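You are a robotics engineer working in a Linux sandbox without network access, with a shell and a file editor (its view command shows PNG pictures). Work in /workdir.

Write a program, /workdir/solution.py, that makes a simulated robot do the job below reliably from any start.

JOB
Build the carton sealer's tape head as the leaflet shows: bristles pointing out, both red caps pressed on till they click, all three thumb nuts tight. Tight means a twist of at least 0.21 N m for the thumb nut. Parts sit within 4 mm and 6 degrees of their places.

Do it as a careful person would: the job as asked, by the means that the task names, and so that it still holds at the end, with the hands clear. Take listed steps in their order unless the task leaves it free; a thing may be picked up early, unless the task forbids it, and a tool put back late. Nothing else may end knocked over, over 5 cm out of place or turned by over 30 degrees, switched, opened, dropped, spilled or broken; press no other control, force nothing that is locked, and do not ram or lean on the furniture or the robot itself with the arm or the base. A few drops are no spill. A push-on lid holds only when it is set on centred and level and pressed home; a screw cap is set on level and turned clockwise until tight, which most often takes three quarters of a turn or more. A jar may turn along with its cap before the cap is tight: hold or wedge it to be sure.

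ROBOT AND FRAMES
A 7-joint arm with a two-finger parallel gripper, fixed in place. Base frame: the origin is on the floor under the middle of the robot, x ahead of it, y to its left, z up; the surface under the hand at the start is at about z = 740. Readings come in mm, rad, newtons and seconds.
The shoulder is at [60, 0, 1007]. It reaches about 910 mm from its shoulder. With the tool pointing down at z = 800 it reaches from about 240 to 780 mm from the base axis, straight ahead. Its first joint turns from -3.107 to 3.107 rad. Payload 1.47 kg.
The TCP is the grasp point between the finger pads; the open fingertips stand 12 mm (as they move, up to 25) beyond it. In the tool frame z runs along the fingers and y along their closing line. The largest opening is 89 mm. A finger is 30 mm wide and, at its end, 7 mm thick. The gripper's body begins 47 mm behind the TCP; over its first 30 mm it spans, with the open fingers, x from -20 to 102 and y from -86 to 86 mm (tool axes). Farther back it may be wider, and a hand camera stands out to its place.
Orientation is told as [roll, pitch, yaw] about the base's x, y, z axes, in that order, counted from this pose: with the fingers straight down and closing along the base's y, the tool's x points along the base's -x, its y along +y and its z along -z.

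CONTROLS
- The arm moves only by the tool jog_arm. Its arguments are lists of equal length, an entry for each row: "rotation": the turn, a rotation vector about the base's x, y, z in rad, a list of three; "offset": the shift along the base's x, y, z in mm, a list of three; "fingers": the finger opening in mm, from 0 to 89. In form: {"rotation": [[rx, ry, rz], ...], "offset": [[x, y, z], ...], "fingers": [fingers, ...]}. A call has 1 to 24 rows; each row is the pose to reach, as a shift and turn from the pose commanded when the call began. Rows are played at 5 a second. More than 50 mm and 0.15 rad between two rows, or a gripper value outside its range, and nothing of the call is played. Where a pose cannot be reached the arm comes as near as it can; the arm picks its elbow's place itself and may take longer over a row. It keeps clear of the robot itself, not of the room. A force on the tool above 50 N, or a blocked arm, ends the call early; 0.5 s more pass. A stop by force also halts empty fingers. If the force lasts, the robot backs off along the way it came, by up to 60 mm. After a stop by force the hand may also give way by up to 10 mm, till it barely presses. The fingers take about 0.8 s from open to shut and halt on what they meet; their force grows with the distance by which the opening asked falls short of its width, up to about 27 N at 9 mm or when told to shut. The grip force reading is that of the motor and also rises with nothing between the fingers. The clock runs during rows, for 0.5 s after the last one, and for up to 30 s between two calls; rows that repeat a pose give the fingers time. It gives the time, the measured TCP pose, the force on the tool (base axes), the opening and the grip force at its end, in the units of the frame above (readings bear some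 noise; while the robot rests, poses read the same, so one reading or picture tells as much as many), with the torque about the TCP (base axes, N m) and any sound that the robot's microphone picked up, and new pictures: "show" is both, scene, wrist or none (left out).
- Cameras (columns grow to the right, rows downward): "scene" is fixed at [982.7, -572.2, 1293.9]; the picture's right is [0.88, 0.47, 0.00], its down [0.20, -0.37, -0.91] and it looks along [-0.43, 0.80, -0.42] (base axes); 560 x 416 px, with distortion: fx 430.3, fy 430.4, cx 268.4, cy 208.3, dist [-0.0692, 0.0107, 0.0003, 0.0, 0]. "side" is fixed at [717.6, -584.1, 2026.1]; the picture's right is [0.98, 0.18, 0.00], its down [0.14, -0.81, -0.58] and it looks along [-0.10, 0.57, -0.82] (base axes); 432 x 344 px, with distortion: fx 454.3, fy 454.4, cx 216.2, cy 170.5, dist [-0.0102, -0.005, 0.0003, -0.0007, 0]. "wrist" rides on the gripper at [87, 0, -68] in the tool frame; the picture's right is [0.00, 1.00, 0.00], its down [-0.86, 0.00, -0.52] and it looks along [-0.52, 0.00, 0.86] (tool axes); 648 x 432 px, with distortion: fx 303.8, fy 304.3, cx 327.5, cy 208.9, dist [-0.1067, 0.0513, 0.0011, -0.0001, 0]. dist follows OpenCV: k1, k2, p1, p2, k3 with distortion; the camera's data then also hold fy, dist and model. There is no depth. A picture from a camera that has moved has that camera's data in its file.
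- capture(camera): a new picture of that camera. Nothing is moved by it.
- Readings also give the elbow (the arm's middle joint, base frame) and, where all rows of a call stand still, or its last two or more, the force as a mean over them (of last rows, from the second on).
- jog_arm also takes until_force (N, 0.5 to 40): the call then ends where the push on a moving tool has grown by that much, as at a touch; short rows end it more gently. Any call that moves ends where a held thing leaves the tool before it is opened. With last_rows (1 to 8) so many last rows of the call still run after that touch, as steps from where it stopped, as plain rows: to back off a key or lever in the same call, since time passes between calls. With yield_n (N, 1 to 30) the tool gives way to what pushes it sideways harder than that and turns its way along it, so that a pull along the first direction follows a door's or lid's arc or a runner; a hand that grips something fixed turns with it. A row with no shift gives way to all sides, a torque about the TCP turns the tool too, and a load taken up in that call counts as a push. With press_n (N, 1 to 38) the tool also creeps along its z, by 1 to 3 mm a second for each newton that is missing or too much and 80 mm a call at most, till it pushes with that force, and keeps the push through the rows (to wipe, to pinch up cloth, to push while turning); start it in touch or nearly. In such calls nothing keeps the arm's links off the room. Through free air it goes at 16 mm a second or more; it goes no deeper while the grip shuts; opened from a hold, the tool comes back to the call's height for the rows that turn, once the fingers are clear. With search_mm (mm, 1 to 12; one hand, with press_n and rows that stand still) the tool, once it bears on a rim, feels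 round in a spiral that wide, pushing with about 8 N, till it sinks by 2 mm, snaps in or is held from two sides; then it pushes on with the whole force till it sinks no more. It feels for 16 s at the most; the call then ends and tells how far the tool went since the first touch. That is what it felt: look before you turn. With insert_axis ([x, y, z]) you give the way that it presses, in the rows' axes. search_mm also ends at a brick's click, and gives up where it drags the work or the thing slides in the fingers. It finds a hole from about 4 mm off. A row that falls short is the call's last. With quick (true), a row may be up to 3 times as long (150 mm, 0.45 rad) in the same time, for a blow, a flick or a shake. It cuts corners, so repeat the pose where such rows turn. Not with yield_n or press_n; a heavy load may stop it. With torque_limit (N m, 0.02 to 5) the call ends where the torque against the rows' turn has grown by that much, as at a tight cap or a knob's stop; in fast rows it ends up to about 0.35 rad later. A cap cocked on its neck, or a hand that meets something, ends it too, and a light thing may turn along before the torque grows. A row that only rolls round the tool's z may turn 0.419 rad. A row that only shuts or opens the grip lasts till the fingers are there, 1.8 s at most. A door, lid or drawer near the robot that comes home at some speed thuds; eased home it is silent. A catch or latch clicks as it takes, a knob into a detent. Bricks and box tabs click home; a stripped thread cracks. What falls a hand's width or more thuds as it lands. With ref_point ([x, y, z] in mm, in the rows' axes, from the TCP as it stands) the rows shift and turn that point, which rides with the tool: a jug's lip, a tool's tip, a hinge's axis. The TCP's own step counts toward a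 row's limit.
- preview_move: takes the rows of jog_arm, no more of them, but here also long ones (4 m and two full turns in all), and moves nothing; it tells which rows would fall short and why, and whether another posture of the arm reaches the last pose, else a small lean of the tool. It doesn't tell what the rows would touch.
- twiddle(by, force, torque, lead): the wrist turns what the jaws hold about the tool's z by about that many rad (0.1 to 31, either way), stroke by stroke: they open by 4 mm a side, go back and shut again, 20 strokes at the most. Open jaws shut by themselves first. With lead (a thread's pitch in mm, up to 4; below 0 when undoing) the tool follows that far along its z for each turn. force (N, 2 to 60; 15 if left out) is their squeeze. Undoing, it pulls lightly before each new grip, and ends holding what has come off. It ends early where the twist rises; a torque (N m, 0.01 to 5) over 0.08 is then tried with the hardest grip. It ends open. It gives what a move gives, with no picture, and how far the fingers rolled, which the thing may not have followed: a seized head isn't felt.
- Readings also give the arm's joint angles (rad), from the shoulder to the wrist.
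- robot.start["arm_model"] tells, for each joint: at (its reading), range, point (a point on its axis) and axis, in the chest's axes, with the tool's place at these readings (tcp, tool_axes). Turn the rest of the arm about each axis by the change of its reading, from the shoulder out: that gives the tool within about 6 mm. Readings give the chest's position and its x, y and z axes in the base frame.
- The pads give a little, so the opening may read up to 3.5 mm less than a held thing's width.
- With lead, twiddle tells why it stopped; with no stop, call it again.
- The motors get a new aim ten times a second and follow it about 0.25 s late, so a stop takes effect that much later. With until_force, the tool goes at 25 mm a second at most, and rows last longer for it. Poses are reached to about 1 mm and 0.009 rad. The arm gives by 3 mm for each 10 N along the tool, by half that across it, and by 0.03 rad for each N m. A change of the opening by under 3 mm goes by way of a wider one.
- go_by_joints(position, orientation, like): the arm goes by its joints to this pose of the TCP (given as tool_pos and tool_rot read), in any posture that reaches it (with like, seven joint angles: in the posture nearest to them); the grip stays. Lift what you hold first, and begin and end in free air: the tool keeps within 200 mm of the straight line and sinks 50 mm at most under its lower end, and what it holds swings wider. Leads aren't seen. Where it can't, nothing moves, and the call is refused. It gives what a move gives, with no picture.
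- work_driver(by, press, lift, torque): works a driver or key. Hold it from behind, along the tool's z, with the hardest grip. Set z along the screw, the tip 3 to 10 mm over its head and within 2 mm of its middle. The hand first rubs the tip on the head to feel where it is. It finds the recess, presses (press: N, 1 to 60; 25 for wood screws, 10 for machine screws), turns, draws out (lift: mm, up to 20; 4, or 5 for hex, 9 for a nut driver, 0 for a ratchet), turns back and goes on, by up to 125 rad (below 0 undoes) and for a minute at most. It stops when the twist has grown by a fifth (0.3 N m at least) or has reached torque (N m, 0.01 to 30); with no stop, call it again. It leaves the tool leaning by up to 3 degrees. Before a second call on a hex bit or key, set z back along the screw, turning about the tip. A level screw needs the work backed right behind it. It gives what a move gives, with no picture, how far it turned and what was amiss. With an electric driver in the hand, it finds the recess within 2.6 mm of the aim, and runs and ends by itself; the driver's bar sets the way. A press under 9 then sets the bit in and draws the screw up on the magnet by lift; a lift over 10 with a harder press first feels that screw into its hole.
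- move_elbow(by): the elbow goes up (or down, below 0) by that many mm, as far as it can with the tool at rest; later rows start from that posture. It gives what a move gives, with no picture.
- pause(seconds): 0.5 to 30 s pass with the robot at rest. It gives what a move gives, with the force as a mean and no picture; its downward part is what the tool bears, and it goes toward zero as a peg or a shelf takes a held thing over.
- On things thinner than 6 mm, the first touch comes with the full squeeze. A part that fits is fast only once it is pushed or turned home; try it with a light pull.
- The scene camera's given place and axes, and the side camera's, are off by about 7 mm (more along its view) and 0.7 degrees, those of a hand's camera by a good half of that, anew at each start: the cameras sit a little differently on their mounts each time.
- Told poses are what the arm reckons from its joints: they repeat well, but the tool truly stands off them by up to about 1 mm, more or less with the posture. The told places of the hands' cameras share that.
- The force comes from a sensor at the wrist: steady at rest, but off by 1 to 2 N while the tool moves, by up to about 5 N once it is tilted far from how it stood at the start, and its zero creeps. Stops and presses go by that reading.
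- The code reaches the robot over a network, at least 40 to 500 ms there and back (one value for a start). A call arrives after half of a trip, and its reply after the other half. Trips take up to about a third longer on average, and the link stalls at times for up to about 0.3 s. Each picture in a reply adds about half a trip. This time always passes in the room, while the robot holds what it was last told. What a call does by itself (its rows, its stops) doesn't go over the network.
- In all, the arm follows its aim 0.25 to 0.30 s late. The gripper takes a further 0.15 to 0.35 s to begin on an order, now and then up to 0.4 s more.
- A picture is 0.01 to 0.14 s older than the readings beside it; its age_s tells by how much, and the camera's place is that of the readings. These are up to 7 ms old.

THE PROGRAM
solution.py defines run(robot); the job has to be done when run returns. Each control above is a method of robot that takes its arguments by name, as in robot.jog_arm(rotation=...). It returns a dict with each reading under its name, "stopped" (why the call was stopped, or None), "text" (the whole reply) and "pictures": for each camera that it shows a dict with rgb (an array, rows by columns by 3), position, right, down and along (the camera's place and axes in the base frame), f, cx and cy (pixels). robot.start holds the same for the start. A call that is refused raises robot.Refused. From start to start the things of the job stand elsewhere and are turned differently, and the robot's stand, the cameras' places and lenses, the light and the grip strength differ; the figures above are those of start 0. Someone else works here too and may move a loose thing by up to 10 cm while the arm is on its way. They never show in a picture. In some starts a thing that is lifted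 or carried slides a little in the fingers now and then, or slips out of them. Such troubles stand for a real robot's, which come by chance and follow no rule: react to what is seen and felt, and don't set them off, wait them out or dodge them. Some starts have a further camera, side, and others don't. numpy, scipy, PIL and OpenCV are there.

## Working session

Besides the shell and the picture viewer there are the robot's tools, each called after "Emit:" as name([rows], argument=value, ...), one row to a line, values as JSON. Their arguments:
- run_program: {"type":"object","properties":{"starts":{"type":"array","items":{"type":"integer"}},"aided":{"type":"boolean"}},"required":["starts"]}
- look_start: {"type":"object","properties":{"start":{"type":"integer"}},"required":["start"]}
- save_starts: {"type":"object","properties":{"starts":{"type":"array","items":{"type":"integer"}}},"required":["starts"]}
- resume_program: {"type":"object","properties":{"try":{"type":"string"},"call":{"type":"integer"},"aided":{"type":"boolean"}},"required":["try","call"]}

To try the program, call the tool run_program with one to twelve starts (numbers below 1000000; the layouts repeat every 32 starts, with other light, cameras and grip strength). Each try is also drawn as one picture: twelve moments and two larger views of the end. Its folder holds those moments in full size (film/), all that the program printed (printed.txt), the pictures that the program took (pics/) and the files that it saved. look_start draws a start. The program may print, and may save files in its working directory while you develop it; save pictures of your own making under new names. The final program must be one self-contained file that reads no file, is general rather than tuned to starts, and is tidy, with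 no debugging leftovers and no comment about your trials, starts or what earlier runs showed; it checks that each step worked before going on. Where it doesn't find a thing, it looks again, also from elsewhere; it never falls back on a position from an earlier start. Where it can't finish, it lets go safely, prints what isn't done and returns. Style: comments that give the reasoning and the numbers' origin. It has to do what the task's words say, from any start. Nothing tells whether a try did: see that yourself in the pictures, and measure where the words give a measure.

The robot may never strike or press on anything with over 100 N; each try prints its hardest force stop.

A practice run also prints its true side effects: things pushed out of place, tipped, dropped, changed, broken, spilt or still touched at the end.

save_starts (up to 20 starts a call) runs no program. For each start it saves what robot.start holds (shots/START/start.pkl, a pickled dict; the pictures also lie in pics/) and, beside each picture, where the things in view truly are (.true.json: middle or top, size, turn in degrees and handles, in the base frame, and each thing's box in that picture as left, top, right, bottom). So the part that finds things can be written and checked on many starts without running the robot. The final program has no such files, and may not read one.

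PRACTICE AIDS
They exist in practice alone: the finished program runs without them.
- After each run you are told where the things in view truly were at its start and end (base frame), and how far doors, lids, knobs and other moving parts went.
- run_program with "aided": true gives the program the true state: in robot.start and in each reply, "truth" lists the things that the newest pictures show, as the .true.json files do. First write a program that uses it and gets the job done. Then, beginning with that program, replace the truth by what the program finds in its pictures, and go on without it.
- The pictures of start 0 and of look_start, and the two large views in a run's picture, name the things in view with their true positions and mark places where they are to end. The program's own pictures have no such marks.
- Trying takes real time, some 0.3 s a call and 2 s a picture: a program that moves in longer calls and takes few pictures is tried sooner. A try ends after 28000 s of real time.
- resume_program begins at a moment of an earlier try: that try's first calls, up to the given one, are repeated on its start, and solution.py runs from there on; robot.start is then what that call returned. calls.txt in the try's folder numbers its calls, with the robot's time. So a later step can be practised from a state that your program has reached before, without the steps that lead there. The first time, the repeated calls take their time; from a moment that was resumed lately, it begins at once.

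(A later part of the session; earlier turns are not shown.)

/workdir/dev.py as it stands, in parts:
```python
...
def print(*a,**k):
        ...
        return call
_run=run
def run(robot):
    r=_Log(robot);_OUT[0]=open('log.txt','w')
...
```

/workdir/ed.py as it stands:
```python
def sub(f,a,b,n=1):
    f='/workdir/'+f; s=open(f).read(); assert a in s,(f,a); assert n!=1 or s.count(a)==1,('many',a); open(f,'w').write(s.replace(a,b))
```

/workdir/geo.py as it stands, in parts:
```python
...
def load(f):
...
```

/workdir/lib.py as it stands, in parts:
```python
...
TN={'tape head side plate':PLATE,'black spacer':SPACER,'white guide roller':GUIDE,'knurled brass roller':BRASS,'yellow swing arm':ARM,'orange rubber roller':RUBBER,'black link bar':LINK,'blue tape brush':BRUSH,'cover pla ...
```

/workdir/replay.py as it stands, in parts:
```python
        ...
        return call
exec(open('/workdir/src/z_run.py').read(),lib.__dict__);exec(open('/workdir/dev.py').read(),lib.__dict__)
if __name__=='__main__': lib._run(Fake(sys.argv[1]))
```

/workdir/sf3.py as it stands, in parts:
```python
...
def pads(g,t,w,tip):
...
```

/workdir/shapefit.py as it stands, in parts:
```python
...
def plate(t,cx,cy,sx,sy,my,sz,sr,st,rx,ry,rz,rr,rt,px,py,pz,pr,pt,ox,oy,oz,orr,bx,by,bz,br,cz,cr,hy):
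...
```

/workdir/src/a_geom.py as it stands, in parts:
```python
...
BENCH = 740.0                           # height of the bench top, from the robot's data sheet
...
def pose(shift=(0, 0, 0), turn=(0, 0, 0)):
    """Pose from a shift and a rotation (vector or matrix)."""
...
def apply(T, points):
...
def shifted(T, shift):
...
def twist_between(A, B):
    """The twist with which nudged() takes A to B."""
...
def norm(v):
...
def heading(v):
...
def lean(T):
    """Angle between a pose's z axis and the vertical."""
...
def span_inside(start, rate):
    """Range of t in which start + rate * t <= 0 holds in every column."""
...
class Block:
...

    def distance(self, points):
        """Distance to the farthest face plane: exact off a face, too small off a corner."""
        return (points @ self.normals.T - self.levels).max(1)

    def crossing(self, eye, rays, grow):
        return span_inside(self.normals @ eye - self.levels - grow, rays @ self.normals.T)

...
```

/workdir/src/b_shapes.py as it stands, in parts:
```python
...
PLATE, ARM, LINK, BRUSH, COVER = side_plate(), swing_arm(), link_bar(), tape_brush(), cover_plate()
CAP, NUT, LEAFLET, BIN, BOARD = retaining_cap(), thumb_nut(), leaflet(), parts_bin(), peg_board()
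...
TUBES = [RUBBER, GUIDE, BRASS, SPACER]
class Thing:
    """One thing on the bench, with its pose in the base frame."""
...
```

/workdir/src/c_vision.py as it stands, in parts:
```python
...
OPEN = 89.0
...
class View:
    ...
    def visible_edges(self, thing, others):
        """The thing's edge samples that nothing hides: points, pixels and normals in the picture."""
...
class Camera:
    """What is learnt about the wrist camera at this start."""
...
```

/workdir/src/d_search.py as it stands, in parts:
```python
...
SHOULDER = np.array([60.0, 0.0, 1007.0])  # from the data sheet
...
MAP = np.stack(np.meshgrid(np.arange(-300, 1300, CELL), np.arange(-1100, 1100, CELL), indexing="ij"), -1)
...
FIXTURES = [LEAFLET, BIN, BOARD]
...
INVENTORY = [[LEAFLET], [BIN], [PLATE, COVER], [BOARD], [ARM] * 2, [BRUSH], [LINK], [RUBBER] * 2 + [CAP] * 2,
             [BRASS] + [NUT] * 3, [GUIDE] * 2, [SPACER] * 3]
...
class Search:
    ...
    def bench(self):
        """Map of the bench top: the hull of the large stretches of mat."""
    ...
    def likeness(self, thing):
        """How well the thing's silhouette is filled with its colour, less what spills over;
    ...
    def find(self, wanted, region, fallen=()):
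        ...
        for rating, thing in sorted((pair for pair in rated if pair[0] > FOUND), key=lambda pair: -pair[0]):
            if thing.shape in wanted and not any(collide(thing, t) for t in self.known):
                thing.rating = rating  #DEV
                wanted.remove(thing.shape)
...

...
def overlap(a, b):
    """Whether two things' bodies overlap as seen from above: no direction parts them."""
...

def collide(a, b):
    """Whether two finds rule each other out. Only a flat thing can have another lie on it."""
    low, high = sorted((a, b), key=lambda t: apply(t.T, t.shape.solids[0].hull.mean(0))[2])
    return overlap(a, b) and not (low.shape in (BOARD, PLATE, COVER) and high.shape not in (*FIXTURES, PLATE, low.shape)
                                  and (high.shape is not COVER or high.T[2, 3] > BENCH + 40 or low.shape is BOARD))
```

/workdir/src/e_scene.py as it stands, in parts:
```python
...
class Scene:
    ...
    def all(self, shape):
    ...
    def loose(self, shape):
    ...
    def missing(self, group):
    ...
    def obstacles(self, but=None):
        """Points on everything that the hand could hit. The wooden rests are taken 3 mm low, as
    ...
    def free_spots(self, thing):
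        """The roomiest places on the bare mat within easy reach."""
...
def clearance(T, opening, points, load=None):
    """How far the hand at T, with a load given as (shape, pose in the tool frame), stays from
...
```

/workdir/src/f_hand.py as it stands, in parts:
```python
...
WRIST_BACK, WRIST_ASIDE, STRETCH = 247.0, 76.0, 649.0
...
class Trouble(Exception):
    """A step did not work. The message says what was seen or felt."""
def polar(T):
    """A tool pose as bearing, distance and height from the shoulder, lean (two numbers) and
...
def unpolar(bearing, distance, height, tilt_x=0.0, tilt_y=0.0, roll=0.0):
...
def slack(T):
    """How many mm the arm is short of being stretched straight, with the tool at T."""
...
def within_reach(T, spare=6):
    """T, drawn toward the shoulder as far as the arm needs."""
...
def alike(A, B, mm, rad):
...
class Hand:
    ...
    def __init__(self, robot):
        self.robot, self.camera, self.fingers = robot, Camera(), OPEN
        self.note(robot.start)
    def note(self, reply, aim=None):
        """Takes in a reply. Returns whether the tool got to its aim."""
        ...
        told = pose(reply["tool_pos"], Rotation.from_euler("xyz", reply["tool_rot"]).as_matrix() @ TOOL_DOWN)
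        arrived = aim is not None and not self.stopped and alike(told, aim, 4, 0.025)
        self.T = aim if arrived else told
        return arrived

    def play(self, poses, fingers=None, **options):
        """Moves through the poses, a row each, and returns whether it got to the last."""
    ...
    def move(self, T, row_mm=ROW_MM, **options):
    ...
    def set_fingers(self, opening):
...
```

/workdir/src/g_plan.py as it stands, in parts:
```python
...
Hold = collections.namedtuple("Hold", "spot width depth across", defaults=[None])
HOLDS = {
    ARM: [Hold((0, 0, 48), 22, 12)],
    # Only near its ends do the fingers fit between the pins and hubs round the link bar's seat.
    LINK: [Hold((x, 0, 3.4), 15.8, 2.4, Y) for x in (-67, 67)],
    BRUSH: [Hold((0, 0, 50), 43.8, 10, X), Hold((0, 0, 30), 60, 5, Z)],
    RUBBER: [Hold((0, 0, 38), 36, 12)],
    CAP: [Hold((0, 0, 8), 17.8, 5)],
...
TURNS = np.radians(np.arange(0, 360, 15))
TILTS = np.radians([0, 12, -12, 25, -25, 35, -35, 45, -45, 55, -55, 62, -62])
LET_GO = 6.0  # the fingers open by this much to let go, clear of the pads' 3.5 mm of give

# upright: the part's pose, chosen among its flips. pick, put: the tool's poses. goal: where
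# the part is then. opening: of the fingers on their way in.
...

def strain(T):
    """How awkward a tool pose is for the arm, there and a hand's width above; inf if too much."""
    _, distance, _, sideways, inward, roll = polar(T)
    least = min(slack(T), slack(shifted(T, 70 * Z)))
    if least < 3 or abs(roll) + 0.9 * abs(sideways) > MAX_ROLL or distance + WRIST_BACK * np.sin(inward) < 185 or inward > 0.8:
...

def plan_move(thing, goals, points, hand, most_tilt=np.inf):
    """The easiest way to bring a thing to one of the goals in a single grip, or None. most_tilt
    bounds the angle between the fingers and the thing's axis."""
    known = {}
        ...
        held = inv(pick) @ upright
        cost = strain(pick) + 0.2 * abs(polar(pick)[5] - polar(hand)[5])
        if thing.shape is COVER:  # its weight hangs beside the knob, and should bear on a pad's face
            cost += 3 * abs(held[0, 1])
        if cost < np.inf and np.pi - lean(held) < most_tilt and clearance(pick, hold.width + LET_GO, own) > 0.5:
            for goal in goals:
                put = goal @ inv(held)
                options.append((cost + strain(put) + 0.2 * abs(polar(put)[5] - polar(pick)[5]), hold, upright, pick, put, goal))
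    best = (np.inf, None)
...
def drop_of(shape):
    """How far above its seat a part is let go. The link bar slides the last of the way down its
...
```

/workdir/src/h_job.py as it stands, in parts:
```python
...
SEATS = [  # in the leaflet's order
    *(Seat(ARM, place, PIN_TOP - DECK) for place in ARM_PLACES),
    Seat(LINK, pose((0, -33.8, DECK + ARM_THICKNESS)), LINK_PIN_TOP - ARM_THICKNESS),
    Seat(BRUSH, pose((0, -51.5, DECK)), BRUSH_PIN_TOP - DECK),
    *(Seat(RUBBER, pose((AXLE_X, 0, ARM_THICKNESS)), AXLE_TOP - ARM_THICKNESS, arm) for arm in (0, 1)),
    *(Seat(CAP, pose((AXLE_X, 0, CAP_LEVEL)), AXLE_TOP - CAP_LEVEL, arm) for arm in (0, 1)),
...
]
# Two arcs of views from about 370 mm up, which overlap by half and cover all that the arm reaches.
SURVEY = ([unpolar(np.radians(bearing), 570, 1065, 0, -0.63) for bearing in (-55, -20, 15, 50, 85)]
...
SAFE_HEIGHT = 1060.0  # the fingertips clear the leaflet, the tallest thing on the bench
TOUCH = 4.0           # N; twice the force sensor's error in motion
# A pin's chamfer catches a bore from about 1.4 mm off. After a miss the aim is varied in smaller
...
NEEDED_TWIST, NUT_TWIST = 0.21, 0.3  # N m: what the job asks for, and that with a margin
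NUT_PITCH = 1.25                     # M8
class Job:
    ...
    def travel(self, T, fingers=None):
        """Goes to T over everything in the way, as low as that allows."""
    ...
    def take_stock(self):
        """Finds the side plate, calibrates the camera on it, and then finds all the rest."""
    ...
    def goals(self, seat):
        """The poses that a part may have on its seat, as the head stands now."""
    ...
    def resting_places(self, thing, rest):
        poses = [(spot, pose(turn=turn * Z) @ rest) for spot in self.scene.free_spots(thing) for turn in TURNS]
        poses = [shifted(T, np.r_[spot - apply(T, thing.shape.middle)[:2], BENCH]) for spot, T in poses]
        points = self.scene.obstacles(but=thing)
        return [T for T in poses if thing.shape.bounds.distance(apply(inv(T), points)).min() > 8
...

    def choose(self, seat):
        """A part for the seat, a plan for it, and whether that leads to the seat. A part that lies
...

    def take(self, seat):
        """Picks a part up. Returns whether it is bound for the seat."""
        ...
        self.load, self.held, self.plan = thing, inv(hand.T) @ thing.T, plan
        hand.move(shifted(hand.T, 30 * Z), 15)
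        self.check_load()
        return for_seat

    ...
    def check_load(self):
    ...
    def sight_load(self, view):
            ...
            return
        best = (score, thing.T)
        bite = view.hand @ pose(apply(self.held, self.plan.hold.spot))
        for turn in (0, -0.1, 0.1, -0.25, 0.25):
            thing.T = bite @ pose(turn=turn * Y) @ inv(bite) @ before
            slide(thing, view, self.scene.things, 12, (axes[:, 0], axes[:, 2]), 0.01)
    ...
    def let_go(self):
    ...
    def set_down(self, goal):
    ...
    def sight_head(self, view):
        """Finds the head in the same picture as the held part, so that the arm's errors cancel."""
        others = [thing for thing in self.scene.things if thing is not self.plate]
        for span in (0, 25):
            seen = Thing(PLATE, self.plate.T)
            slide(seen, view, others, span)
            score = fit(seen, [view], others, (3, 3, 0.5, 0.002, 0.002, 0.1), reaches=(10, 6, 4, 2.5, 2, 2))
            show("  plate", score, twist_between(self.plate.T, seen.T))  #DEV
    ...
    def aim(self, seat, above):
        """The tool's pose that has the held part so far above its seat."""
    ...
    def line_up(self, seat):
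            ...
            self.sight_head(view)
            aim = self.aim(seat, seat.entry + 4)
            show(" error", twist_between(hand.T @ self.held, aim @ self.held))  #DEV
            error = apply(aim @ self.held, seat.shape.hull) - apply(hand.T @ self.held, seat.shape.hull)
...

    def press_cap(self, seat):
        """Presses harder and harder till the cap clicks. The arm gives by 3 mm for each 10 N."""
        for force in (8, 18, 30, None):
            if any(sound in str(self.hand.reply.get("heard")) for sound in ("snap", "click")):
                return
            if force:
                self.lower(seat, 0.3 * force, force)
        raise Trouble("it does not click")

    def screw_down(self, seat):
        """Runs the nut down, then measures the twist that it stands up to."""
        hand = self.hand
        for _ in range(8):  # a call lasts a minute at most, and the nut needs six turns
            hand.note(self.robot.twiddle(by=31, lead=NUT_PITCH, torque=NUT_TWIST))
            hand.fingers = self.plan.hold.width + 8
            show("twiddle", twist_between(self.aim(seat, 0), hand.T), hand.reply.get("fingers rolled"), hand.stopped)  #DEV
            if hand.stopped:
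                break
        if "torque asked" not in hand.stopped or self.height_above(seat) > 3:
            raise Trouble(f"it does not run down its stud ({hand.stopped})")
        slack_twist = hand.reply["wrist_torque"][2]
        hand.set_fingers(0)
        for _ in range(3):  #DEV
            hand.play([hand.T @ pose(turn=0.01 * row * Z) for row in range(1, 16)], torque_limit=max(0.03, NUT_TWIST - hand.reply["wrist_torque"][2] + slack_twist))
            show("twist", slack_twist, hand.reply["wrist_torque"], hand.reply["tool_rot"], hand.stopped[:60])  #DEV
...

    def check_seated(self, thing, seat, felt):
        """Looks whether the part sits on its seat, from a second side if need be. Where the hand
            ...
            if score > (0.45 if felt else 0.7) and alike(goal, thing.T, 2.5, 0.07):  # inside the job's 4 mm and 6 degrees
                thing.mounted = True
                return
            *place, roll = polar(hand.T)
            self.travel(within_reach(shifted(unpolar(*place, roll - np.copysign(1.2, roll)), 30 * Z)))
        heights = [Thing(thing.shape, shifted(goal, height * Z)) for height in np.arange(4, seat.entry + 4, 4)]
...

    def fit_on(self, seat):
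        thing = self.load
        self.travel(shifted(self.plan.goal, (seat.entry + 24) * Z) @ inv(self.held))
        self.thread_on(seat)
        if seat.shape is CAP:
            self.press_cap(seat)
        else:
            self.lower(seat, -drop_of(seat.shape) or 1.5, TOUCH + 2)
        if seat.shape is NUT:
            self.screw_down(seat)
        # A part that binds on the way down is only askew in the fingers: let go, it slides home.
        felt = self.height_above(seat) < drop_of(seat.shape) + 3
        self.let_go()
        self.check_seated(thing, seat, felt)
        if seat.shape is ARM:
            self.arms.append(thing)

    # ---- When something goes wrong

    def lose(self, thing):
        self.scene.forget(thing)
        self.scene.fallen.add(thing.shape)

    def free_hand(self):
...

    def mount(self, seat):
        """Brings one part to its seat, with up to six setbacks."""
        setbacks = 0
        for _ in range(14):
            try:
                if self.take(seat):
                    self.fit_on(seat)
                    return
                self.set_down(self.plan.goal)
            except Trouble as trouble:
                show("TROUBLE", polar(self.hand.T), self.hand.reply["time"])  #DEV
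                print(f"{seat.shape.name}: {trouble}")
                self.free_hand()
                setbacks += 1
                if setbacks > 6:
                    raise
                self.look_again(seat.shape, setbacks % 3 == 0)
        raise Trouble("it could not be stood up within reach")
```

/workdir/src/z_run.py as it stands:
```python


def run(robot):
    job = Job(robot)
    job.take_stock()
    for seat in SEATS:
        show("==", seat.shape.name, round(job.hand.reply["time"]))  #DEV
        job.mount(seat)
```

View /workdir/v/a.png

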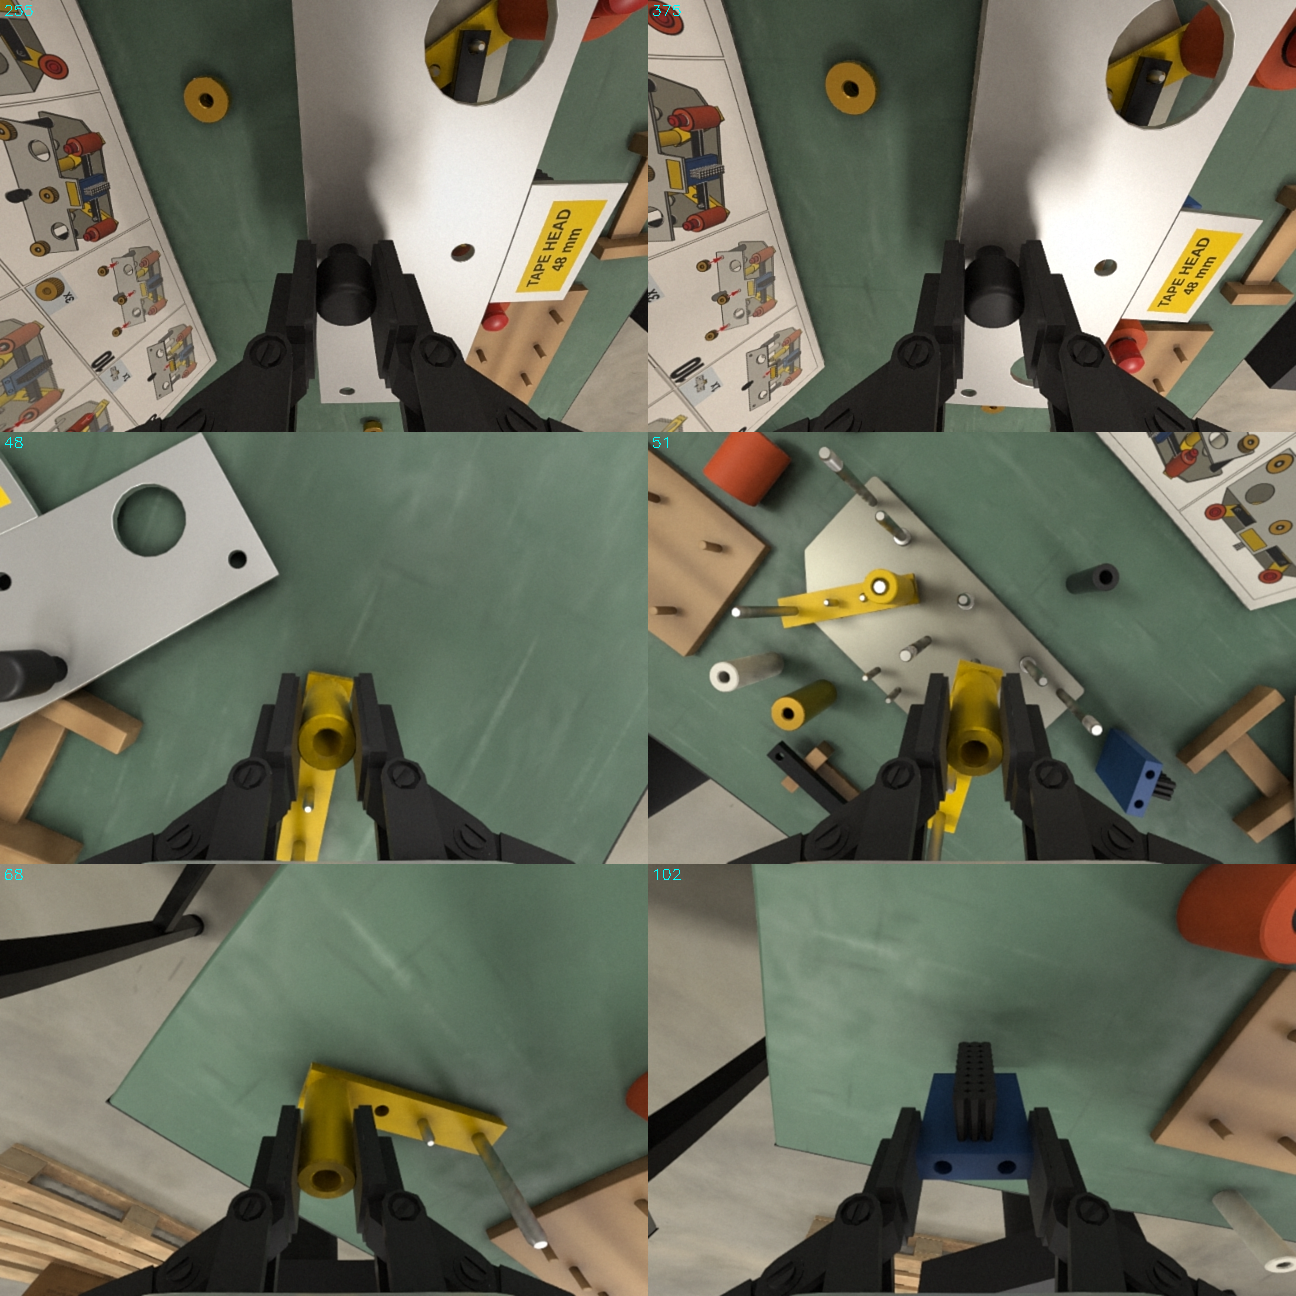

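```bash
cd /workdir; cat t_plan.py tr.py; python3 - <<'EOF'
import pickle
L=pickle.load(open('/workdir/runs/010_start4/log.pkl','rb'))
for i in range(267,272): print(i,L[i][0],[round(x,1) for x in L[i][1]['offset'][-1]],[round(x,3) for x in L[i][1]['rotation'][-1]],L[i][2]['tool_pos'],L[i][2]['tool_rot'],L[i][2]['opening'])
EOF
cat > /tmp/t.py <<'EOF'
import sys; sys.path.insert(0,'/workdir')
from lib import *
for s in range(32):
    t=[x for x in truth(s) if x['name']=='tape head side plate'][0]
    print(t) if s==0 else None
    break
EOF
python3 /tmp/t.py
```

```text
from replay import *
show=lib.show
SH={s.name:s for g in INVENTORY for s in g}
for d in sys.argv[1:]:
    class R: start=dict(tool_pos=[500,0,1000],tool_rot=[0,0,3.14],opening=89,ft_force=[0,0,0],stopped=None)
    j=Job(R);j.scene.things=[Thing(SH[n],T) for n,T in pickle.load(open(d+'/things.pkl','rb'))];j.plate=j.scene.all(PLATE)[0];j.plate.mounted=True
    print(d)
    for seat in SEATS:
        t0=time.time()
        try:
            t,p=j.choose(seat);P=j.scene.obstacles(t)
            show(seat.shape.name,time.time()-t0,polar(p.pick),polar(p.put),p.opening-p.hold.width,clearance(p.pick,p.opening,P),clearance(shifted(p.put,drop_of(t.shape)*Z),p.hold.width+LET_GO,P))
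        except Trouble as e:
            t=j.scene.loose(seat.shape)[0];show(seat.shape.name,time.time()-t0,e,polar(t.T))
        t.T=j.goals(seat)[0];t.mounted=True
        if t.shape is ARM: j.arms.append(t)
import pickle,json,os
def truth(s):
    th={}
    for c in ['scene','wrist','side']:
        f=f'/workdir/shots/{s}/pics/000_{c}.true.json'
        if os.path.exists(f):
          for t in json.load(open(f))['things']:
            th[(t['name'],tuple(t.get('centre',[])))]=t
    return list(th.values())
def start(s): return pickle.load(open(f'/workdir/shots/{s}/start.pkl','rb'))
267 jog_arm [0.0, 0.0, 30.0] [0.0, 0.0, 0.0] [437.5, -419.4, 806.6] [0.0, 0.0, 2.042] 22.0
268 jog_arm [66.5, 343.6, 83.2] [0.0, -0.002, 1.64] [472.7, -351.4, 871.4] [-0.005, 0.009, 2.36] 0.0
269 jog_arm [0.0, 0.0, 0.0] [0.0, 0.0, 0.0] [470.6, -354.1, 869.9] [-0.002, 0.007, 2.354] 8.1
270 jog_arm [-0.5, 0.1, 50.0] [0.0, 0.0, 0.0] [470.3, -353.2, 920.0] [-0.002, 0.007, 2.354] 8.1
271 jog_arm [-97.8, -52.3, 8.6] [-0.285, -0.246, -0.127] [371.6, -405.9, 928.2] [-0.004, 0.381, 2.22] 88.8
{'name': 'tape head side plate', 'centre': [521.0, 367.0, 784.0], 'size': [250.0, 123.0, 89.0], 'yaw': 122.0, 'tilt': 0, 'foot_top_z': [740.0, 829.0], 'box': [181, 122, 234, 189]}
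```

```bash
cd /workdir; export OMP_NUM_THREADS=1 OPENBLAS_NUM_THREADS=1; cat > t_plan.py <<'EOF'
"""t_plan.py [-v] starts... : plans the whole job on true layouts"""
from replay import *
show=lib.show
def layout(s):
    class R: start=dict(tool_pos=[500,0,1000],tool_rot=[0,0,3.14],opening=89,ft_force=[0,0,0],stopped=None)
    j=Job(R);S=j.scene
    for t in truth(s):
        sh=TN[t['name']];T=pose(turn=np.radians(t['yaw'])*Z)
        if sh in TUBES and t['tilt']>45: T=T@pose(turn=np.pi/2*Y)
        T=shifted(T,np.array(t['centre'])-apply(T,sh.middle))
        low=apply(T,sh.hull)[:,2].min()-BENCH-(1.1 if sh in TUBES and t['tilt']<45 else 0)
        T=shifted(T,(min((0,9,16),key=lambda l:abs(l-low))-low)*Z)
        S.things.append(Thing(sh,T))
    j.plate=S.all(PLATE)[0];j.plate.mounted=True
    b=polar(j.plate.T)[0];u=np.array([np.cos(b),np.sin(b)]);rel=MAP-SHOULDER[:2]
    S.top[:]=(rel@u>230)&(rel@u<1000)&(abs(rel@[-u[1],u[0]])<640);S.mat[:]=S.top
    rng=np.random.default_rng(s)
    for g in INVENTORY:
        for sh in S.missing(g):
            while sh not in FIXTURES:
                T=pose((*unpolar(b+rng.uniform(-.7,.7),rng.uniform(300,820),0)[:2,3],BENCH))
                if np.linalg.norm(S.obstacles()[:,:2]-T[:2,3],axis=1).min()>sh.radius+10: S.things.append(Thing(sh,T));break
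    return j
if __name__=='__main__':
  for s in [int(a) for a in sys.argv[1:] if a!='-v']:
    j=layout(s);out=[];t00=time.time()
    for seat in SEATS:
        for n in range(5):
            t0=time.time()
            try: t,p,ok=j.choose(seat)
            except Trouble as e:
                t=j.scene.loose(seat.shape)[0];out.append(f'{seat.shape.name}: {e} {polar(t.T)[:2].round(1)}');break
            P=j.scene.obstacles(t)
            if '-v' in sys.argv: show(seat.shape.name,ok,time.time()-t0,polar(p.pick),polar(p.put),p.opening-p.hold.width,clearance(p.pick,p.opening,P),clearance(shifted(p.put,drop_of(t.shape)*Z),p.hold.width+LET_GO,P))
            j.hand.T=p.put
            if ok:
                tl=np.degrees(np.pi-lean(p.put))
                if n or tl>5: out.append(f'{seat.shape.name.split()[0]}+{n}/{tl:.0f}')
                break
            t.T=p.goal
        else: out.append(f'LOOP {seat.shape.name} r={polar(j.goals(seat)[0])[1]:.0f}')
        t.T=j.goals(seat)[0];t.mounted=True
        if t.shape is ARM: j.arms.append(t)
    print(s,round(time.time()-t00),'caps/nuts r',[round(polar(j.goals(x)[0])[1]) for x in SEATS if x.shape in (CAP,NUT)],out,flush=True)
EOF
(python3 t_plan.py $(seq 0 15) > /tmp/p1 2>&1 &  python3 t_plan.py $(seq 16 31) > /tmp/p2 2>&1; wait); cat /tmp/p1 /tmp/p2
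```

```text
0 22 caps/nuts r [649, 668, 543, 569, 593] ['black+0/12', 'cover+0/25', 'thumb+1/0']
1 19 caps/nuts r [639, 657, 533, 558, 582] ['orange+0/12', 'red+1/0', 'white+0/12', 'white+0/28', 'brass+0/12', 'cover+0/25', 'thumb+1/0']
2 25 caps/nuts r [412, 402, 520, 511, 456] ['orange+1/0']
3 23 caps/nuts r [371, 385, 480, 492, 425] []
4 23 caps/nuts r [481, 595, 381, 538, 487] []
5 30 caps/nuts r [481, 544, 586, 647, 561] ['swing+0/25', 'LOOP tape brush r=516', 'orange+1/0', 'black+0/25', 'cover+1/0', 'thumb+1/0']
6 25 caps/nuts r [402, 397, 510, 505, 448] ['tape+0/25', 'cover+0/25', 'thumb+1/0']
7 29 caps/nuts r [425, 447, 534, 554, 485] ['thumb+1/0', 'thumb+1/0', 'thumb+1/0']
8 26 caps/nuts r [413, 453, 521, 558, 481] ['tape+1/0', 'orange+0/12', 'cover+0/12', 'thumb+1/0']
9 24 caps/nuts r [418, 522, 513, 615, 514] ['cover+0/25', 'thumb+1/0']
10 29 caps/nuts r [471, 504, 364, 412, 420] ['LOOP tape brush r=467', 'white+0/12', 'thumb+1/0']
11 24 caps/nuts r [408, 585, 363, 582, 480] ['orange+0/12', 'thumb+1/0']
12 56 caps/nuts r [544, 723, 501, 719, 618] ['swing+0/12', 'orange+0/25', 'orange+0/12', 'LOOP red cap r=723', 'black+0/12', 'black+0/12', 'cover+0/12', 'LOOP thumb nut r=719', 'thumb+1/0']
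13 28 caps/nuts r [506, 506, 615, 615, 557] ['tape+0/25', 'white+1/0', 'black+0/12', 'cover+1/0', 'thumb+1/0', 'thumb+1/0']
14 44 caps/nuts r [709, 613, 639, 509, 606] ['orange+0/12', 'orange+0/25', 'LOOP red cap r=709', 'cover+1/0', 'thumb+1/0']
15 22 caps/nuts r [426, 480, 533, 584, 501] ['white+0/12', 'thumb+1/0']
16 19 caps/nuts r [686, 611, 606, 503, 588] ['orange+0/12', 'orange+0/28', 'white+0/25', 'white+0/28', 'black+0/12', 'cover+0/12', 'thumb+1/0']
17 20 caps/nuts r [510, 327, 553, 354, 434] []
18 20 caps/nuts r [471, 485, 580, 593, 528] ['black+0/25', 'cover+0/12']
19 28 caps/nuts r [374, 357, 482, 466, 413] ['LOOP tape brush r=365', 'thumb+1/0']
20 22 caps/nuts r [527, 347, 529, 310, 424] ['thumb+1/0']
21 24 caps/nuts r [405, 469, 510, 571, 484] ['cover+0/12', 'thumb+1/0']
22 28 caps/nuts r [433, 447, 542, 555, 490] ['white+0/12', 'thumb+1/0', 'thumb+1/0']
23 27 caps/nuts r [451, 427, 559, 536, 489] ['orange+0/25', 'red+1/0', 'white+0/12', 'black+0/25', 'cover+0/25', 'thumb+1/0']
24 26 caps/nuts r [386, 429, 494, 535, 456] ['tape+0/25', 'thumb+1/0']
25 28 caps/nuts r [469, 480, 578, 589, 525] ['LOOP tape brush r=477', 'orange+0/25', 'cover+0/12', 'thumb+1/0']
26 27 caps/nuts r [517, 583, 408, 502, 488] ['tape brush: the fingers cannot get at it [ -0.6 744.8]', 'orange+1/0']
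27 23 caps/nuts r [360, 384, 469, 491, 420] ['orange+0/12', 'orange+0/12', 'thumb+1/0']
28 27 caps/nuts r [363, 363, 472, 472, 410] ['thumb+1/0', 'thumb+1/0']
29 18 caps/nuts r [395, 497, 492, 591, 490] ['orange+0/12', 'white+0/12', 'black+0/25']
30 24 caps/nuts r [479, 459, 587, 568, 519] ['thumb+1/0']
31 23 caps/nuts r [357, 424, 463, 525, 437] ['cover+0/12']
```

```bash
cd /workdir; export OMP_NUM_THREADS=1 OPENBLAS_NUM_THREADS=1; cat > /tmp/e.py <<'EOF'
import sys; sys.path.insert(0,'/workdir')
from ed import sub
# ---- hand
sub('src/f_hand.py','''        arrived = aim is not None and not self.stopped and alike(told, aim, 4, 0.025)
        self.T = aim if arrived else told
''','''        self.sounds += str(reply.get("heard") or "")
        arrived = aim is not None and not self.stopped and alike(told, aim, 8, 0.04)
        self.T = aim if arrived and alike(told, aim, 2, 0.015) else told
''')
sub('src/f_hand.py','self.robot, self.camera, self.fingers = robot, Camera(), OPEN','self.robot, self.camera, self.fingers, self.sounds = robot, Camera(), OPEN, ""')
# ---- plan
sub('src/g_plan.py','''    BRUSH: [Hold((0, 0, 50), 43.8, 10, X), Hold((0, 0, 30), 60, 5, Z)],
''','''    # Across its thickness the brush is held by one end, beside the bristles.
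    BRUSH: [Hold((0, 0, 50), 43.8, 10, X), Hold((0, 0, 30), 60, 5, Z)] + [Hold((x, 0, 46), 14, 12, Y) for x in (-26, 26)],
''')
sub('src/g_plan.py','TILTS = np.radians([0, 12, -12, 25, -25, 35, -35, 45, -45, 55, -55, 62, -62])',
 'TILTS = np.radians([0] + [side * tilt for tilt in (2.5, 5, 12, 25, 35, 45, 55, 62) for side in (1, -1)])')
sub('src/g_plan.py','''def strain(T):
    """How awkward a tool pose is for the arm, there and a hand's width above; inf if too much."""''','''def strain(T, rise=LIFT):
    """How awkward a tool pose is for the arm, there and so many mm above; inf if too much."""''')
sub('src/g_plan.py','shifted(T, 70 * Z)','shifted(T, rise * Z)')
sub('src/g_plan.py','''LET_GO = 6.0  # the fingers open by this much to let go, clear of the pads' 3.5 mm of give
''','''LET_GO = 6.0  # the fingers open by this much to let go, clear of the pads' 3.5 mm of give
LIFT = 28.0   # a part is drawn straight up by this much, which takes it off a peg of the board
''')
sub('src/g_plan.py','''def plan_move(thing, goals, points, hand, most_tilt=np.inf):
    """The easiest way to bring a thing to one of the goals in a single grip, or None. most_tilt
    bounds the angle between the fingers and the thing's axis."""''','''def plan_move(thing, goals, points, hand, rise=LIFT, most_tilt=np.inf):
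    """The easiest way to bring a thing to one of the goals in a single grip, or None. It comes
    down on the goal from rise above. most_tilt bounds the angle between fingers and thing."""''')
sub('src/g_plan.py','''        cost = strain(pick) + 0.2 * abs(polar(pick)[5] - polar(hand)[5])
        if thing.shape is COVER:  # its weight hangs beside the knob, and should bear on a pad's face
            cost += 3 * abs(held[0, 1])
''','''        # Weight that hangs beside the grip should bear on a pad's face, not twist between the pads.
        lever = abs(held[0, :3] @ ((thing.shape.middle - hold.spot) * [1, 1, 0]))
        cost = strain(pick) + 0.2 * abs(polar(pick)[5] - polar(hand)[5]) + lever / 18
''')
sub('src/g_plan.py','cost + strain(put) + 0.2','cost + strain(put, rise) + 0.2')
# ---- search
sub('src/d_search.py','''            if thing.shape in wanted and not any(collide(thing, t) for t in self.known):
''','''            clash = pierces if thing.shape in fallen else collide
            if thing.shape in wanted and self.likeness(thing) > 0.3 and not any(clash(thing, t) for t in self.known):
''')
s=open('/workdir/src/d_search.py').read();i=s.index('def collide(a, b):')
open('/workdir/src/d_search.py','w').write(s[:i]+'''def collide(a, b):
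    """Whether two finds rule each other out. As laid out, only the peg board has things on it."""
    return overlap(a, b) and BOARD not in (a.shape, b.shape)


def pierces(a, b):
    """The same for a part that has fallen, and may lie on anything."""
    points = apply(inv(b.T) @ a.T, np.vstack([a.shape.skin, a.shape.solids[0].hull.mean(0)]))
    return any(solid.distance(points).min() < -3.5 for solid in b.shape.solids)
''')
sub('src/a_geom.py','''    def crossing(self, eye, rays, grow):
        enter, leave = span_inside(np.array''','''    def distance(self, points):
        beside = np.linalg.norm(points[:, :2] - self.centre, axis=1) - self.radius
        return np.max([beside, self.z0 - points[:, 2], points[:, 2] - self.z1], axis=0)

    def crossing(self, eye, rays, grow):
        enter, leave = span_inside(np.array''')
# ---- job
J='src/h_job.py'
sub(J,'''        poses = [(spot, pose(turn=turn * Z) @ rest) for spot in self.scene.free_spots(thing) for turn in TURNS]
        poses = [shifted(T, np.r_[spot - apply(T, thing.shape.middle)[:2], BENCH]) for spot, T in poses]
''','''        """Poses on the free mat for a part that rests in the given way."""
        poses = [(spot, pose(turn=turn * Z) @ rest) for spot in self.scene.free_spots(thing) for turn in TURNS]
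        poses = [shifted(T, np.r_[spot - apply(T, thing.shape.middle)[:2], BENCH]) for spot, T in poses]
''')
s=open('/workdir/'+J).read();i=s.index('    def choose(self, seat):');k=s.index('    def take(self, seat):')
open('/workdir/'+J,'w').write(s[:i]+'''    def stopovers(self, thing, rest):
        """The resting places that bring a part on. With its flat sides facing the shoulder, the
        wrist can take it either way round."""
        across = HOLDS[thing.shape][0].across if lean(rest) < 0.1 else None
        return [T for T in self.resting_places(thing, rest) if not alike(T, thing.T, 100, 0.7)
                and (across is None or abs(np.cos(heading(T[:3, :3] @ across) - polar(T)[0])) > 0.7)]

    def choose(self, seat):
        """A part for the seat, a plan for it, and whether that leads to the seat. A part that lies
        on its side, stands too far off or faces the wrong way is first stood on a free spot."""
        scene, goals = self.scene, self.goals(seat)
        things = sorted(scene.loose(seat.shape), key=lambda t: (not self.on_pin(t, seat), norm(t.middle - self.hand.T[:3, 3])))
        for thing in things:
            if thing.shape.round and lean(thing.T) < 0.03:
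                thing.T = pose(thing.T[:3, 3], polar(thing.T)[0] * Z)
            if plan := plan_move(thing, goals, scene.obstacles(but=thing), self.hand.T, seat.entry + HOVER, self.most_tilt(seat)):
                return thing, plan, True
        for rest, thing in itertools.product(seat.shape.rests[:2], things):
            if plan := plan_move(thing, self.stopovers(thing, rest), scene.obstacles(but=thing), self.hand.T):
                return thing, plan, False
        raise Trouble("the fingers cannot get at it" if things else "none is in sight")

    def most_tilt(self, seat):
        """How far the fingers may lean at a seat. Caps are pressed and nuts turned along them, so
        there they lean only as much as the arm needs to reach."""
        if seat.shape not in FASTENERS:
            return 0.5
        bearing, distance, height, *_ = polar(self.goals(seat)[0])
        return 0.04 + max(0, 4 - slack(unpolar(bearing, distance, height + 31 + seat.entry + HOVER))) / WRIST_BACK

    def on_pin(self, thing, seat):
        """Whether this is a cap or nut that has begun to go on, and so must not be pulled."""
        x, y, z = (thing.T - self.goals(seat)[0])[:3, 3]
        return seat.shape in FASTENERS and np.hypot(x, y) < 3 and -4 < z < seat.entry - 3.5

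'''+s[k:])
sub(J,'''TOUCH = 4.0 ''','''HOVER = 20.0          # a part arrives this far above its pin, in case it has slid on the way
TOUCH = 4.0 ''')
sub(J,'''# Two arcs of views''','''FASTENERS = (CAP, NUT)
# Two arcs of views''')
sub(J,'''        hand.move(shifted(hand.T, 30 * Z), 15)
        self.check_load()
''','''        if not self.on_pin(thing, seat):
            hand.move(shifted(hand.T, LIFT * Z), 15)
            self.check_load()
''')
sub(J,'''        best = (score, thing.T)
        bite = view.hand @ pose(apply(self.held, self.plan.hold.spot))
        for turn in (0, -0.1, 0.1, -0.25, 0.25):
''','''        best = (score + 0.06, thing.T)  # more freedom always fits a little better
        bite = view.hand @ pose(apply(self.held, self.plan.hold.spot))
        for turn in np.arange(-7, 8) * 0.11:
''')
sub(J,'''        others = [thing for thing in self.scene.things if thing is not self.plate]
        for span in (0, 25):
''','''        others = [thing for thing in self.scene.things if thing is not self.plate]
        if len(view.visible_edges(self.plate, others)[0]) < 30:  # the cover plate can hide it
            return
        for span in (0, 25):
''')
sub(J,'''            aim = self.aim(seat, seat.entry + 4)
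''','''            aim, home = self.aim(seat, seat.entry + 4), self.aim(seat, drop_of(seat.shape))
            if not alike(self.held, inv(self.plan.pick) @ self.plan.upright, 2, 0.04) and (
                    strain(aim, 0) == np.inf or np.pi - lean(aim) > self.most_tilt(seat) + 0.02
                    or clearance(home, self.plan.hold.width + LET_GO, self.scene.obstacles(but=self.load)) < 0):
                raise Trouble("it has slid too far in the fingers")
''')
s=open('/workdir/'+J).read();i=s.index('    def press_cap(self, seat):');k=s.index('    def check_seated(')
open('/workdir/'+J,'w').write(s[:i]+'''    def press_cap(self, seat):
        """Presses harder and harder, and returns whether the cap has clicked."""
        for force in (8, 18, 30, None):
            if "snap" in self.hand.sounds or "click" in self.hand.sounds:
                return True
            if force:
                self.lower(seat, 0.3 * force, force)  # the arm gives by 3 mm for each 10 N
        return False

    def screw_down(self, seat):
        """Runs the nut down, and returns whether it then stands up to the twist."""
        hand = self.hand
        for _ in range(8):  # a call lasts a minute at most, and the nut needs six turns
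            hand.note(self.robot.twiddle(by=31, lead=NUT_PITCH, torque=NUT_TWIST))
            hand.fingers = self.plan.hold.width + 8
            show("twiddle", twist_between(self.aim(seat, 0), hand.T), hand.reply.get("fingers rolled"), hand.stopped)  #DEV
            if hand.stopped:
                break
        why = hand.stopped  #DEV
        if "torque asked" in why: nut_experiment(self)  #DEV
        hand.stopped = why  #DEV
        return "torque asked" in hand.stopped

'''+s[k:])
sub(J,'''                thing.mounted = True
                return
            *place, roll''','''                return
            *place, roll''')
s=open('/workdir/'+J).read();i=s.index('    def fit_on(self, seat):');k=s.index('    # ---- When something')
open('/workdir/'+J,'w').write(s[:i]+'''    def fit_on(self, seat):
        thing = self.load
        if not self.on_pin(thing, seat):
            self.hand.sounds = ""
            aside = pose(-45 * Y * (seat.shape is COVER))  # so that the first picture shows the head beside it
            self.travel(within_reach(shifted(self.plan.goal @ aside, (seat.entry + HOVER) * Z) @ inv(self.held), 2))
            self.thread_on(seat)
        if seat.shape is CAP:
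            fast = self.press_cap(seat)
        else:
            self.lower(seat, -drop_of(seat.shape) or 1.5, TOUCH + 2)
            fast = seat.shape is not NUT or self.screw_down(seat)
        # A part that binds on the way down is only askew in the fingers: let go, it slides home.
        felt = self.height_above(seat) < drop_of(seat.shape) + 4
        self.let_go()
        self.check_seated(thing, seat, felt)
        if not fast:
            raise Trouble("it has not clicked" if seat.shape is CAP else "it has not come tight")
        thing.mounted = True
        if seat.shape is ARM:
            self.arms.append(thing)

'''+s[k:])
s=open('/workdir/'+J).read();i=s.index('    def mount(self, seat):')
open('/workdir/'+J,'w').write(s[:i]+'''    def mount(self, seat):
        """Brings one part to its seat, with up to seven setbacks."""
        setbacks, stale = 0, False
        for _ in range(16):
            try:
                if stale:
                    self.look_again(seat.shape, setbacks % 3 == 0)
                    stale = False
                if self.take(seat):
                    self.fit_on(seat)
                    return
                self.set_down(self.plan.goal)
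            except (Trouble, self.robot.Refused) as trouble:
                show("TROUBLE", polar(self.hand.T), self.hand.reply["time"])  #DEV
                print(f"{seat.shape.name}: {trouble}")
                self.free_hand()
                setbacks, stale = setbacks + 1, True
                if setbacks > 7:
                    break
        raise Trouble(f"the {seat.shape.name} could not be fitted")

    def stand_clear(self):
        """Leaves the hand empty, open and well above the bench."""
        if self.load or not self.hand.fingers:
            self.free_hand()
        self.hand.move(within_reach(shifted(self.hand.T, 50 * Z)))
        self.travel(within_reach(shifted(self.hand.T, max(0, SAFE_HEIGHT - self.hand.T[2, 3]) * Z), 40), OPEN)
''')
open('/workdir/src/z_run.py','w').write('''

def run(robot):
    job, to_do = Job(robot), list(SEATS)
    try:
        job.take_stock()
        while to_do:
            show("==", to_do[0].shape.name, round(job.hand.reply["time"]))  #DEV
            job.mount(to_do[0])
            del to_do[0]
        print("The tape head is built: all parts seen on their seats, both caps clicked, all nuts tight.")
    except (Trouble, robot.Refused) as trouble:
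        print(f"Stopped, as {trouble}. Not fitted: {', '.join(seat.shape.name for seat in to_do)}.")
    try:
        job.stand_clear()
    except (Trouble, robot.Refused) as trouble:
        print(f"The hand could not draw back all the way: {trouble}")
''')
sub('dev.py','_run=run\n','''_NE=[0]
def nut_experiment(j):
    _NE[0]+=1
    if _NE[0]>1: return
    h=j.hand;z0=h.reply['wrist_torque'][2];h.set_fingers(0);o=[]
    for i in range(10):
        h.play([h.T@pose(turn=0.02*k*Z) for k in (1,2)],show='wrist');o.append(round(h.reply['wrist_torque'][2]-z0,2))
        if o[-1]>0.45: break
    show('EXP',z0,o,h.reply['finger_force'],h.reply['joint angles'][6]);h.set_fingers(38)
_run=run
''')
EOF
python3 /tmp/e.py; python3 build.py; (python3 t_plan.py 5 10 12 14 1 > /tmp/p1 2>&1 &  python3 t_plan.py 19 25 26 16 8 13 > /tmp/p2 2>&1; wait); cat /tmp/p1 /tmp/p2; python3 t_plan.py -v 12 | cut -c1-130
```

```text
1601 lines
5 47 caps/nuts r [481, 544, 586, 647, 561] ['swing+0/25', 'orange+1/0', 'black+0/25', 'cover+1/0']
10 46 caps/nuts r [471, 504, 364, 412, 420] ['white+0/12', 'thumb+1/0']
12 32 caps/nuts r [544, 723, 501, 719, 618] ['swing+0/12', 'orange+0/12', 'orange+0/12', 'black+0/12', 'black+0/12', 'cover+0/12', 'thumb+1/2', 'thumb+1/0']
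14 40 caps/nuts r [709, 613, 639, 509, 606] ['orange+0/12', 'cover+1/0', 'thumb+1/0']
1 29 caps/nuts r [639, 657, 533, 558, 582] ['red+1/0', 'white+0/28', 'brass+0/12', 'cover+0/25', 'thumb+1/0']
19 46 caps/nuts r [374, 357, 482, 466, 413] ['thumb+1/0']
25 42 caps/nuts r [469, 480, 578, 589, 525] ['orange+0/25', 'cover+0/12', 'thumb+1/0']
26 42 caps/nuts r [517, 583, 408, 502, 488] ['orange+1/0']
16 25 caps/nuts r [686, 611, 606, 503, 588] ['orange+0/28', 'white+0/25', 'white+0/28', 'black+0/12', 'cover+0/12']
8 35 caps/nuts r [413, 453, 521, 558, 481] ['tape+0/25', 'thumb+1/0']
13 42 caps/nuts r [506, 506, 615, 615, 557] ['tape+0/25', 'white+1/0', 'black+0/12', 'cover+1/0', 'thumb+1/0', 'thumb+1/0']
  0 swing arm True 0.88 [0.2 475.0 800.6 0 -0 262] [0.6 573.9 808.6 0 -0 -501] 18 26.99 9.25
  0 swing arm True 0.36 [0.5 746.1 800.6 -148 -148 -786] [0.6 656.3 808.6 202 -56 1302] 18 30.00 6.39
  0 link bar True 0.11 [0.5 402.7 781.6 0 -0 1833] [0.5 559.9 781.6 0 -0 279] 18.00 30.00 2.92
  0 tape brush True 0.67 [0.3 622.3 803.1 0 -0 724] [0.5 629.2 811.1 0 -0 1847] 18.00 30.00 11.42
  0 orange roller True 0.89 [1.3 765.1 789.9 -0 -209 -0] [0.4 542.7 805.9 -0 -209 -0] 18 30.00 12.30
  0 orange roller True 1.50 [1.4 697.3 789.9 0 -209 0] [0.5 721.8 805.9 -105 -181 -524] 18 30.00 14.37
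  0 red cap True 1.09 [0.8 664.9 767.1 0 -0 -1571] [0.4 543.5 834.6 0 -0 -1047] 18.00 23.07 3.09
  0 red cap True 0.67 [1.5 483.9 767.1 -0 -44 -0] [0.5 722.6 834.6 -0 -44 -0] 18.00 30.00 3.05
  0 white roller True 3.68 [0.8 640.3 794.6 0 -0 -262] [0.6 539.1 808.6 0 -0 -262] 18 25.99 10.37
  0 white roller True 3.18 [1.1 641.3 794.6 0 -0 0] [0.7 681.8 808.6 0 -0 524] 18 30.00 10.37
  0 brass roller True 4.73 [0.3 415.3 794.5 0 -0 524] [0.7 610.4 808.5 0 -0 1571] 18.00 30.00 7.12
  0 black spacer True 4.56 [0.9 595.5 804.6 0 -0 262] [0.6 501.0 812.6 0 -0 262] 18.00 30.00 8.12
  0 black spacer True 1.94 [1.2 509.5 813.6 54 -202 262] [0.7 718.1 812.6 54 -202 262] 18.00 30.00 8.15
  0 black spacer True 1.57 [1.0 747.9 804.6 -0 -209 -0] [0.6 616.8 812.6 -105 -181 -525] 18.00 30.00 3.95
  0 cover plate True 0.35 [0.1 742.0 776.1 0 -209 0] [0.7 608.4 846.1 22 -208 106] 18.00 30.00 7.01
  0 thumb nut True 0.86 [0.2 393.2 770.8 0 -0 -0] [0.6 501.0 844.8 0 -0 -0] 18.00 30.00 4.06
  0 thumb nut False 1.75 [0.2 791.2 772.4 -0 -436 0] [0.0 511.0 772.4 -10 -436 -23] 18.00 30.00 30.00
  0 thumb nut True 0.67 [0.0 512.1 770.8 -0 -44 -0] [0.7 719.2 844.8 -0 -44 -0] 18.00 30.00 4.12
  0 thumb nut False 1.94 [1.1 746.0 771.2 0 -209 0] [1.1 514.9 771.2 -12 -209 -57] 18.00 30.00 30.00
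  0 thumb nut True 0.87 [1.1 515.2 770.8 0 -0 -262] [0.6 617.8 844.8 0 -0 -262] 18.00 30.00 4.06
12 33 caps/nuts r [544, 723, 501, 719, 618] ['swing+0/12', 'orange+0/12', 'orange+0/12', 'black+0/12', 'black+0/12', 'cover+0/12',
```

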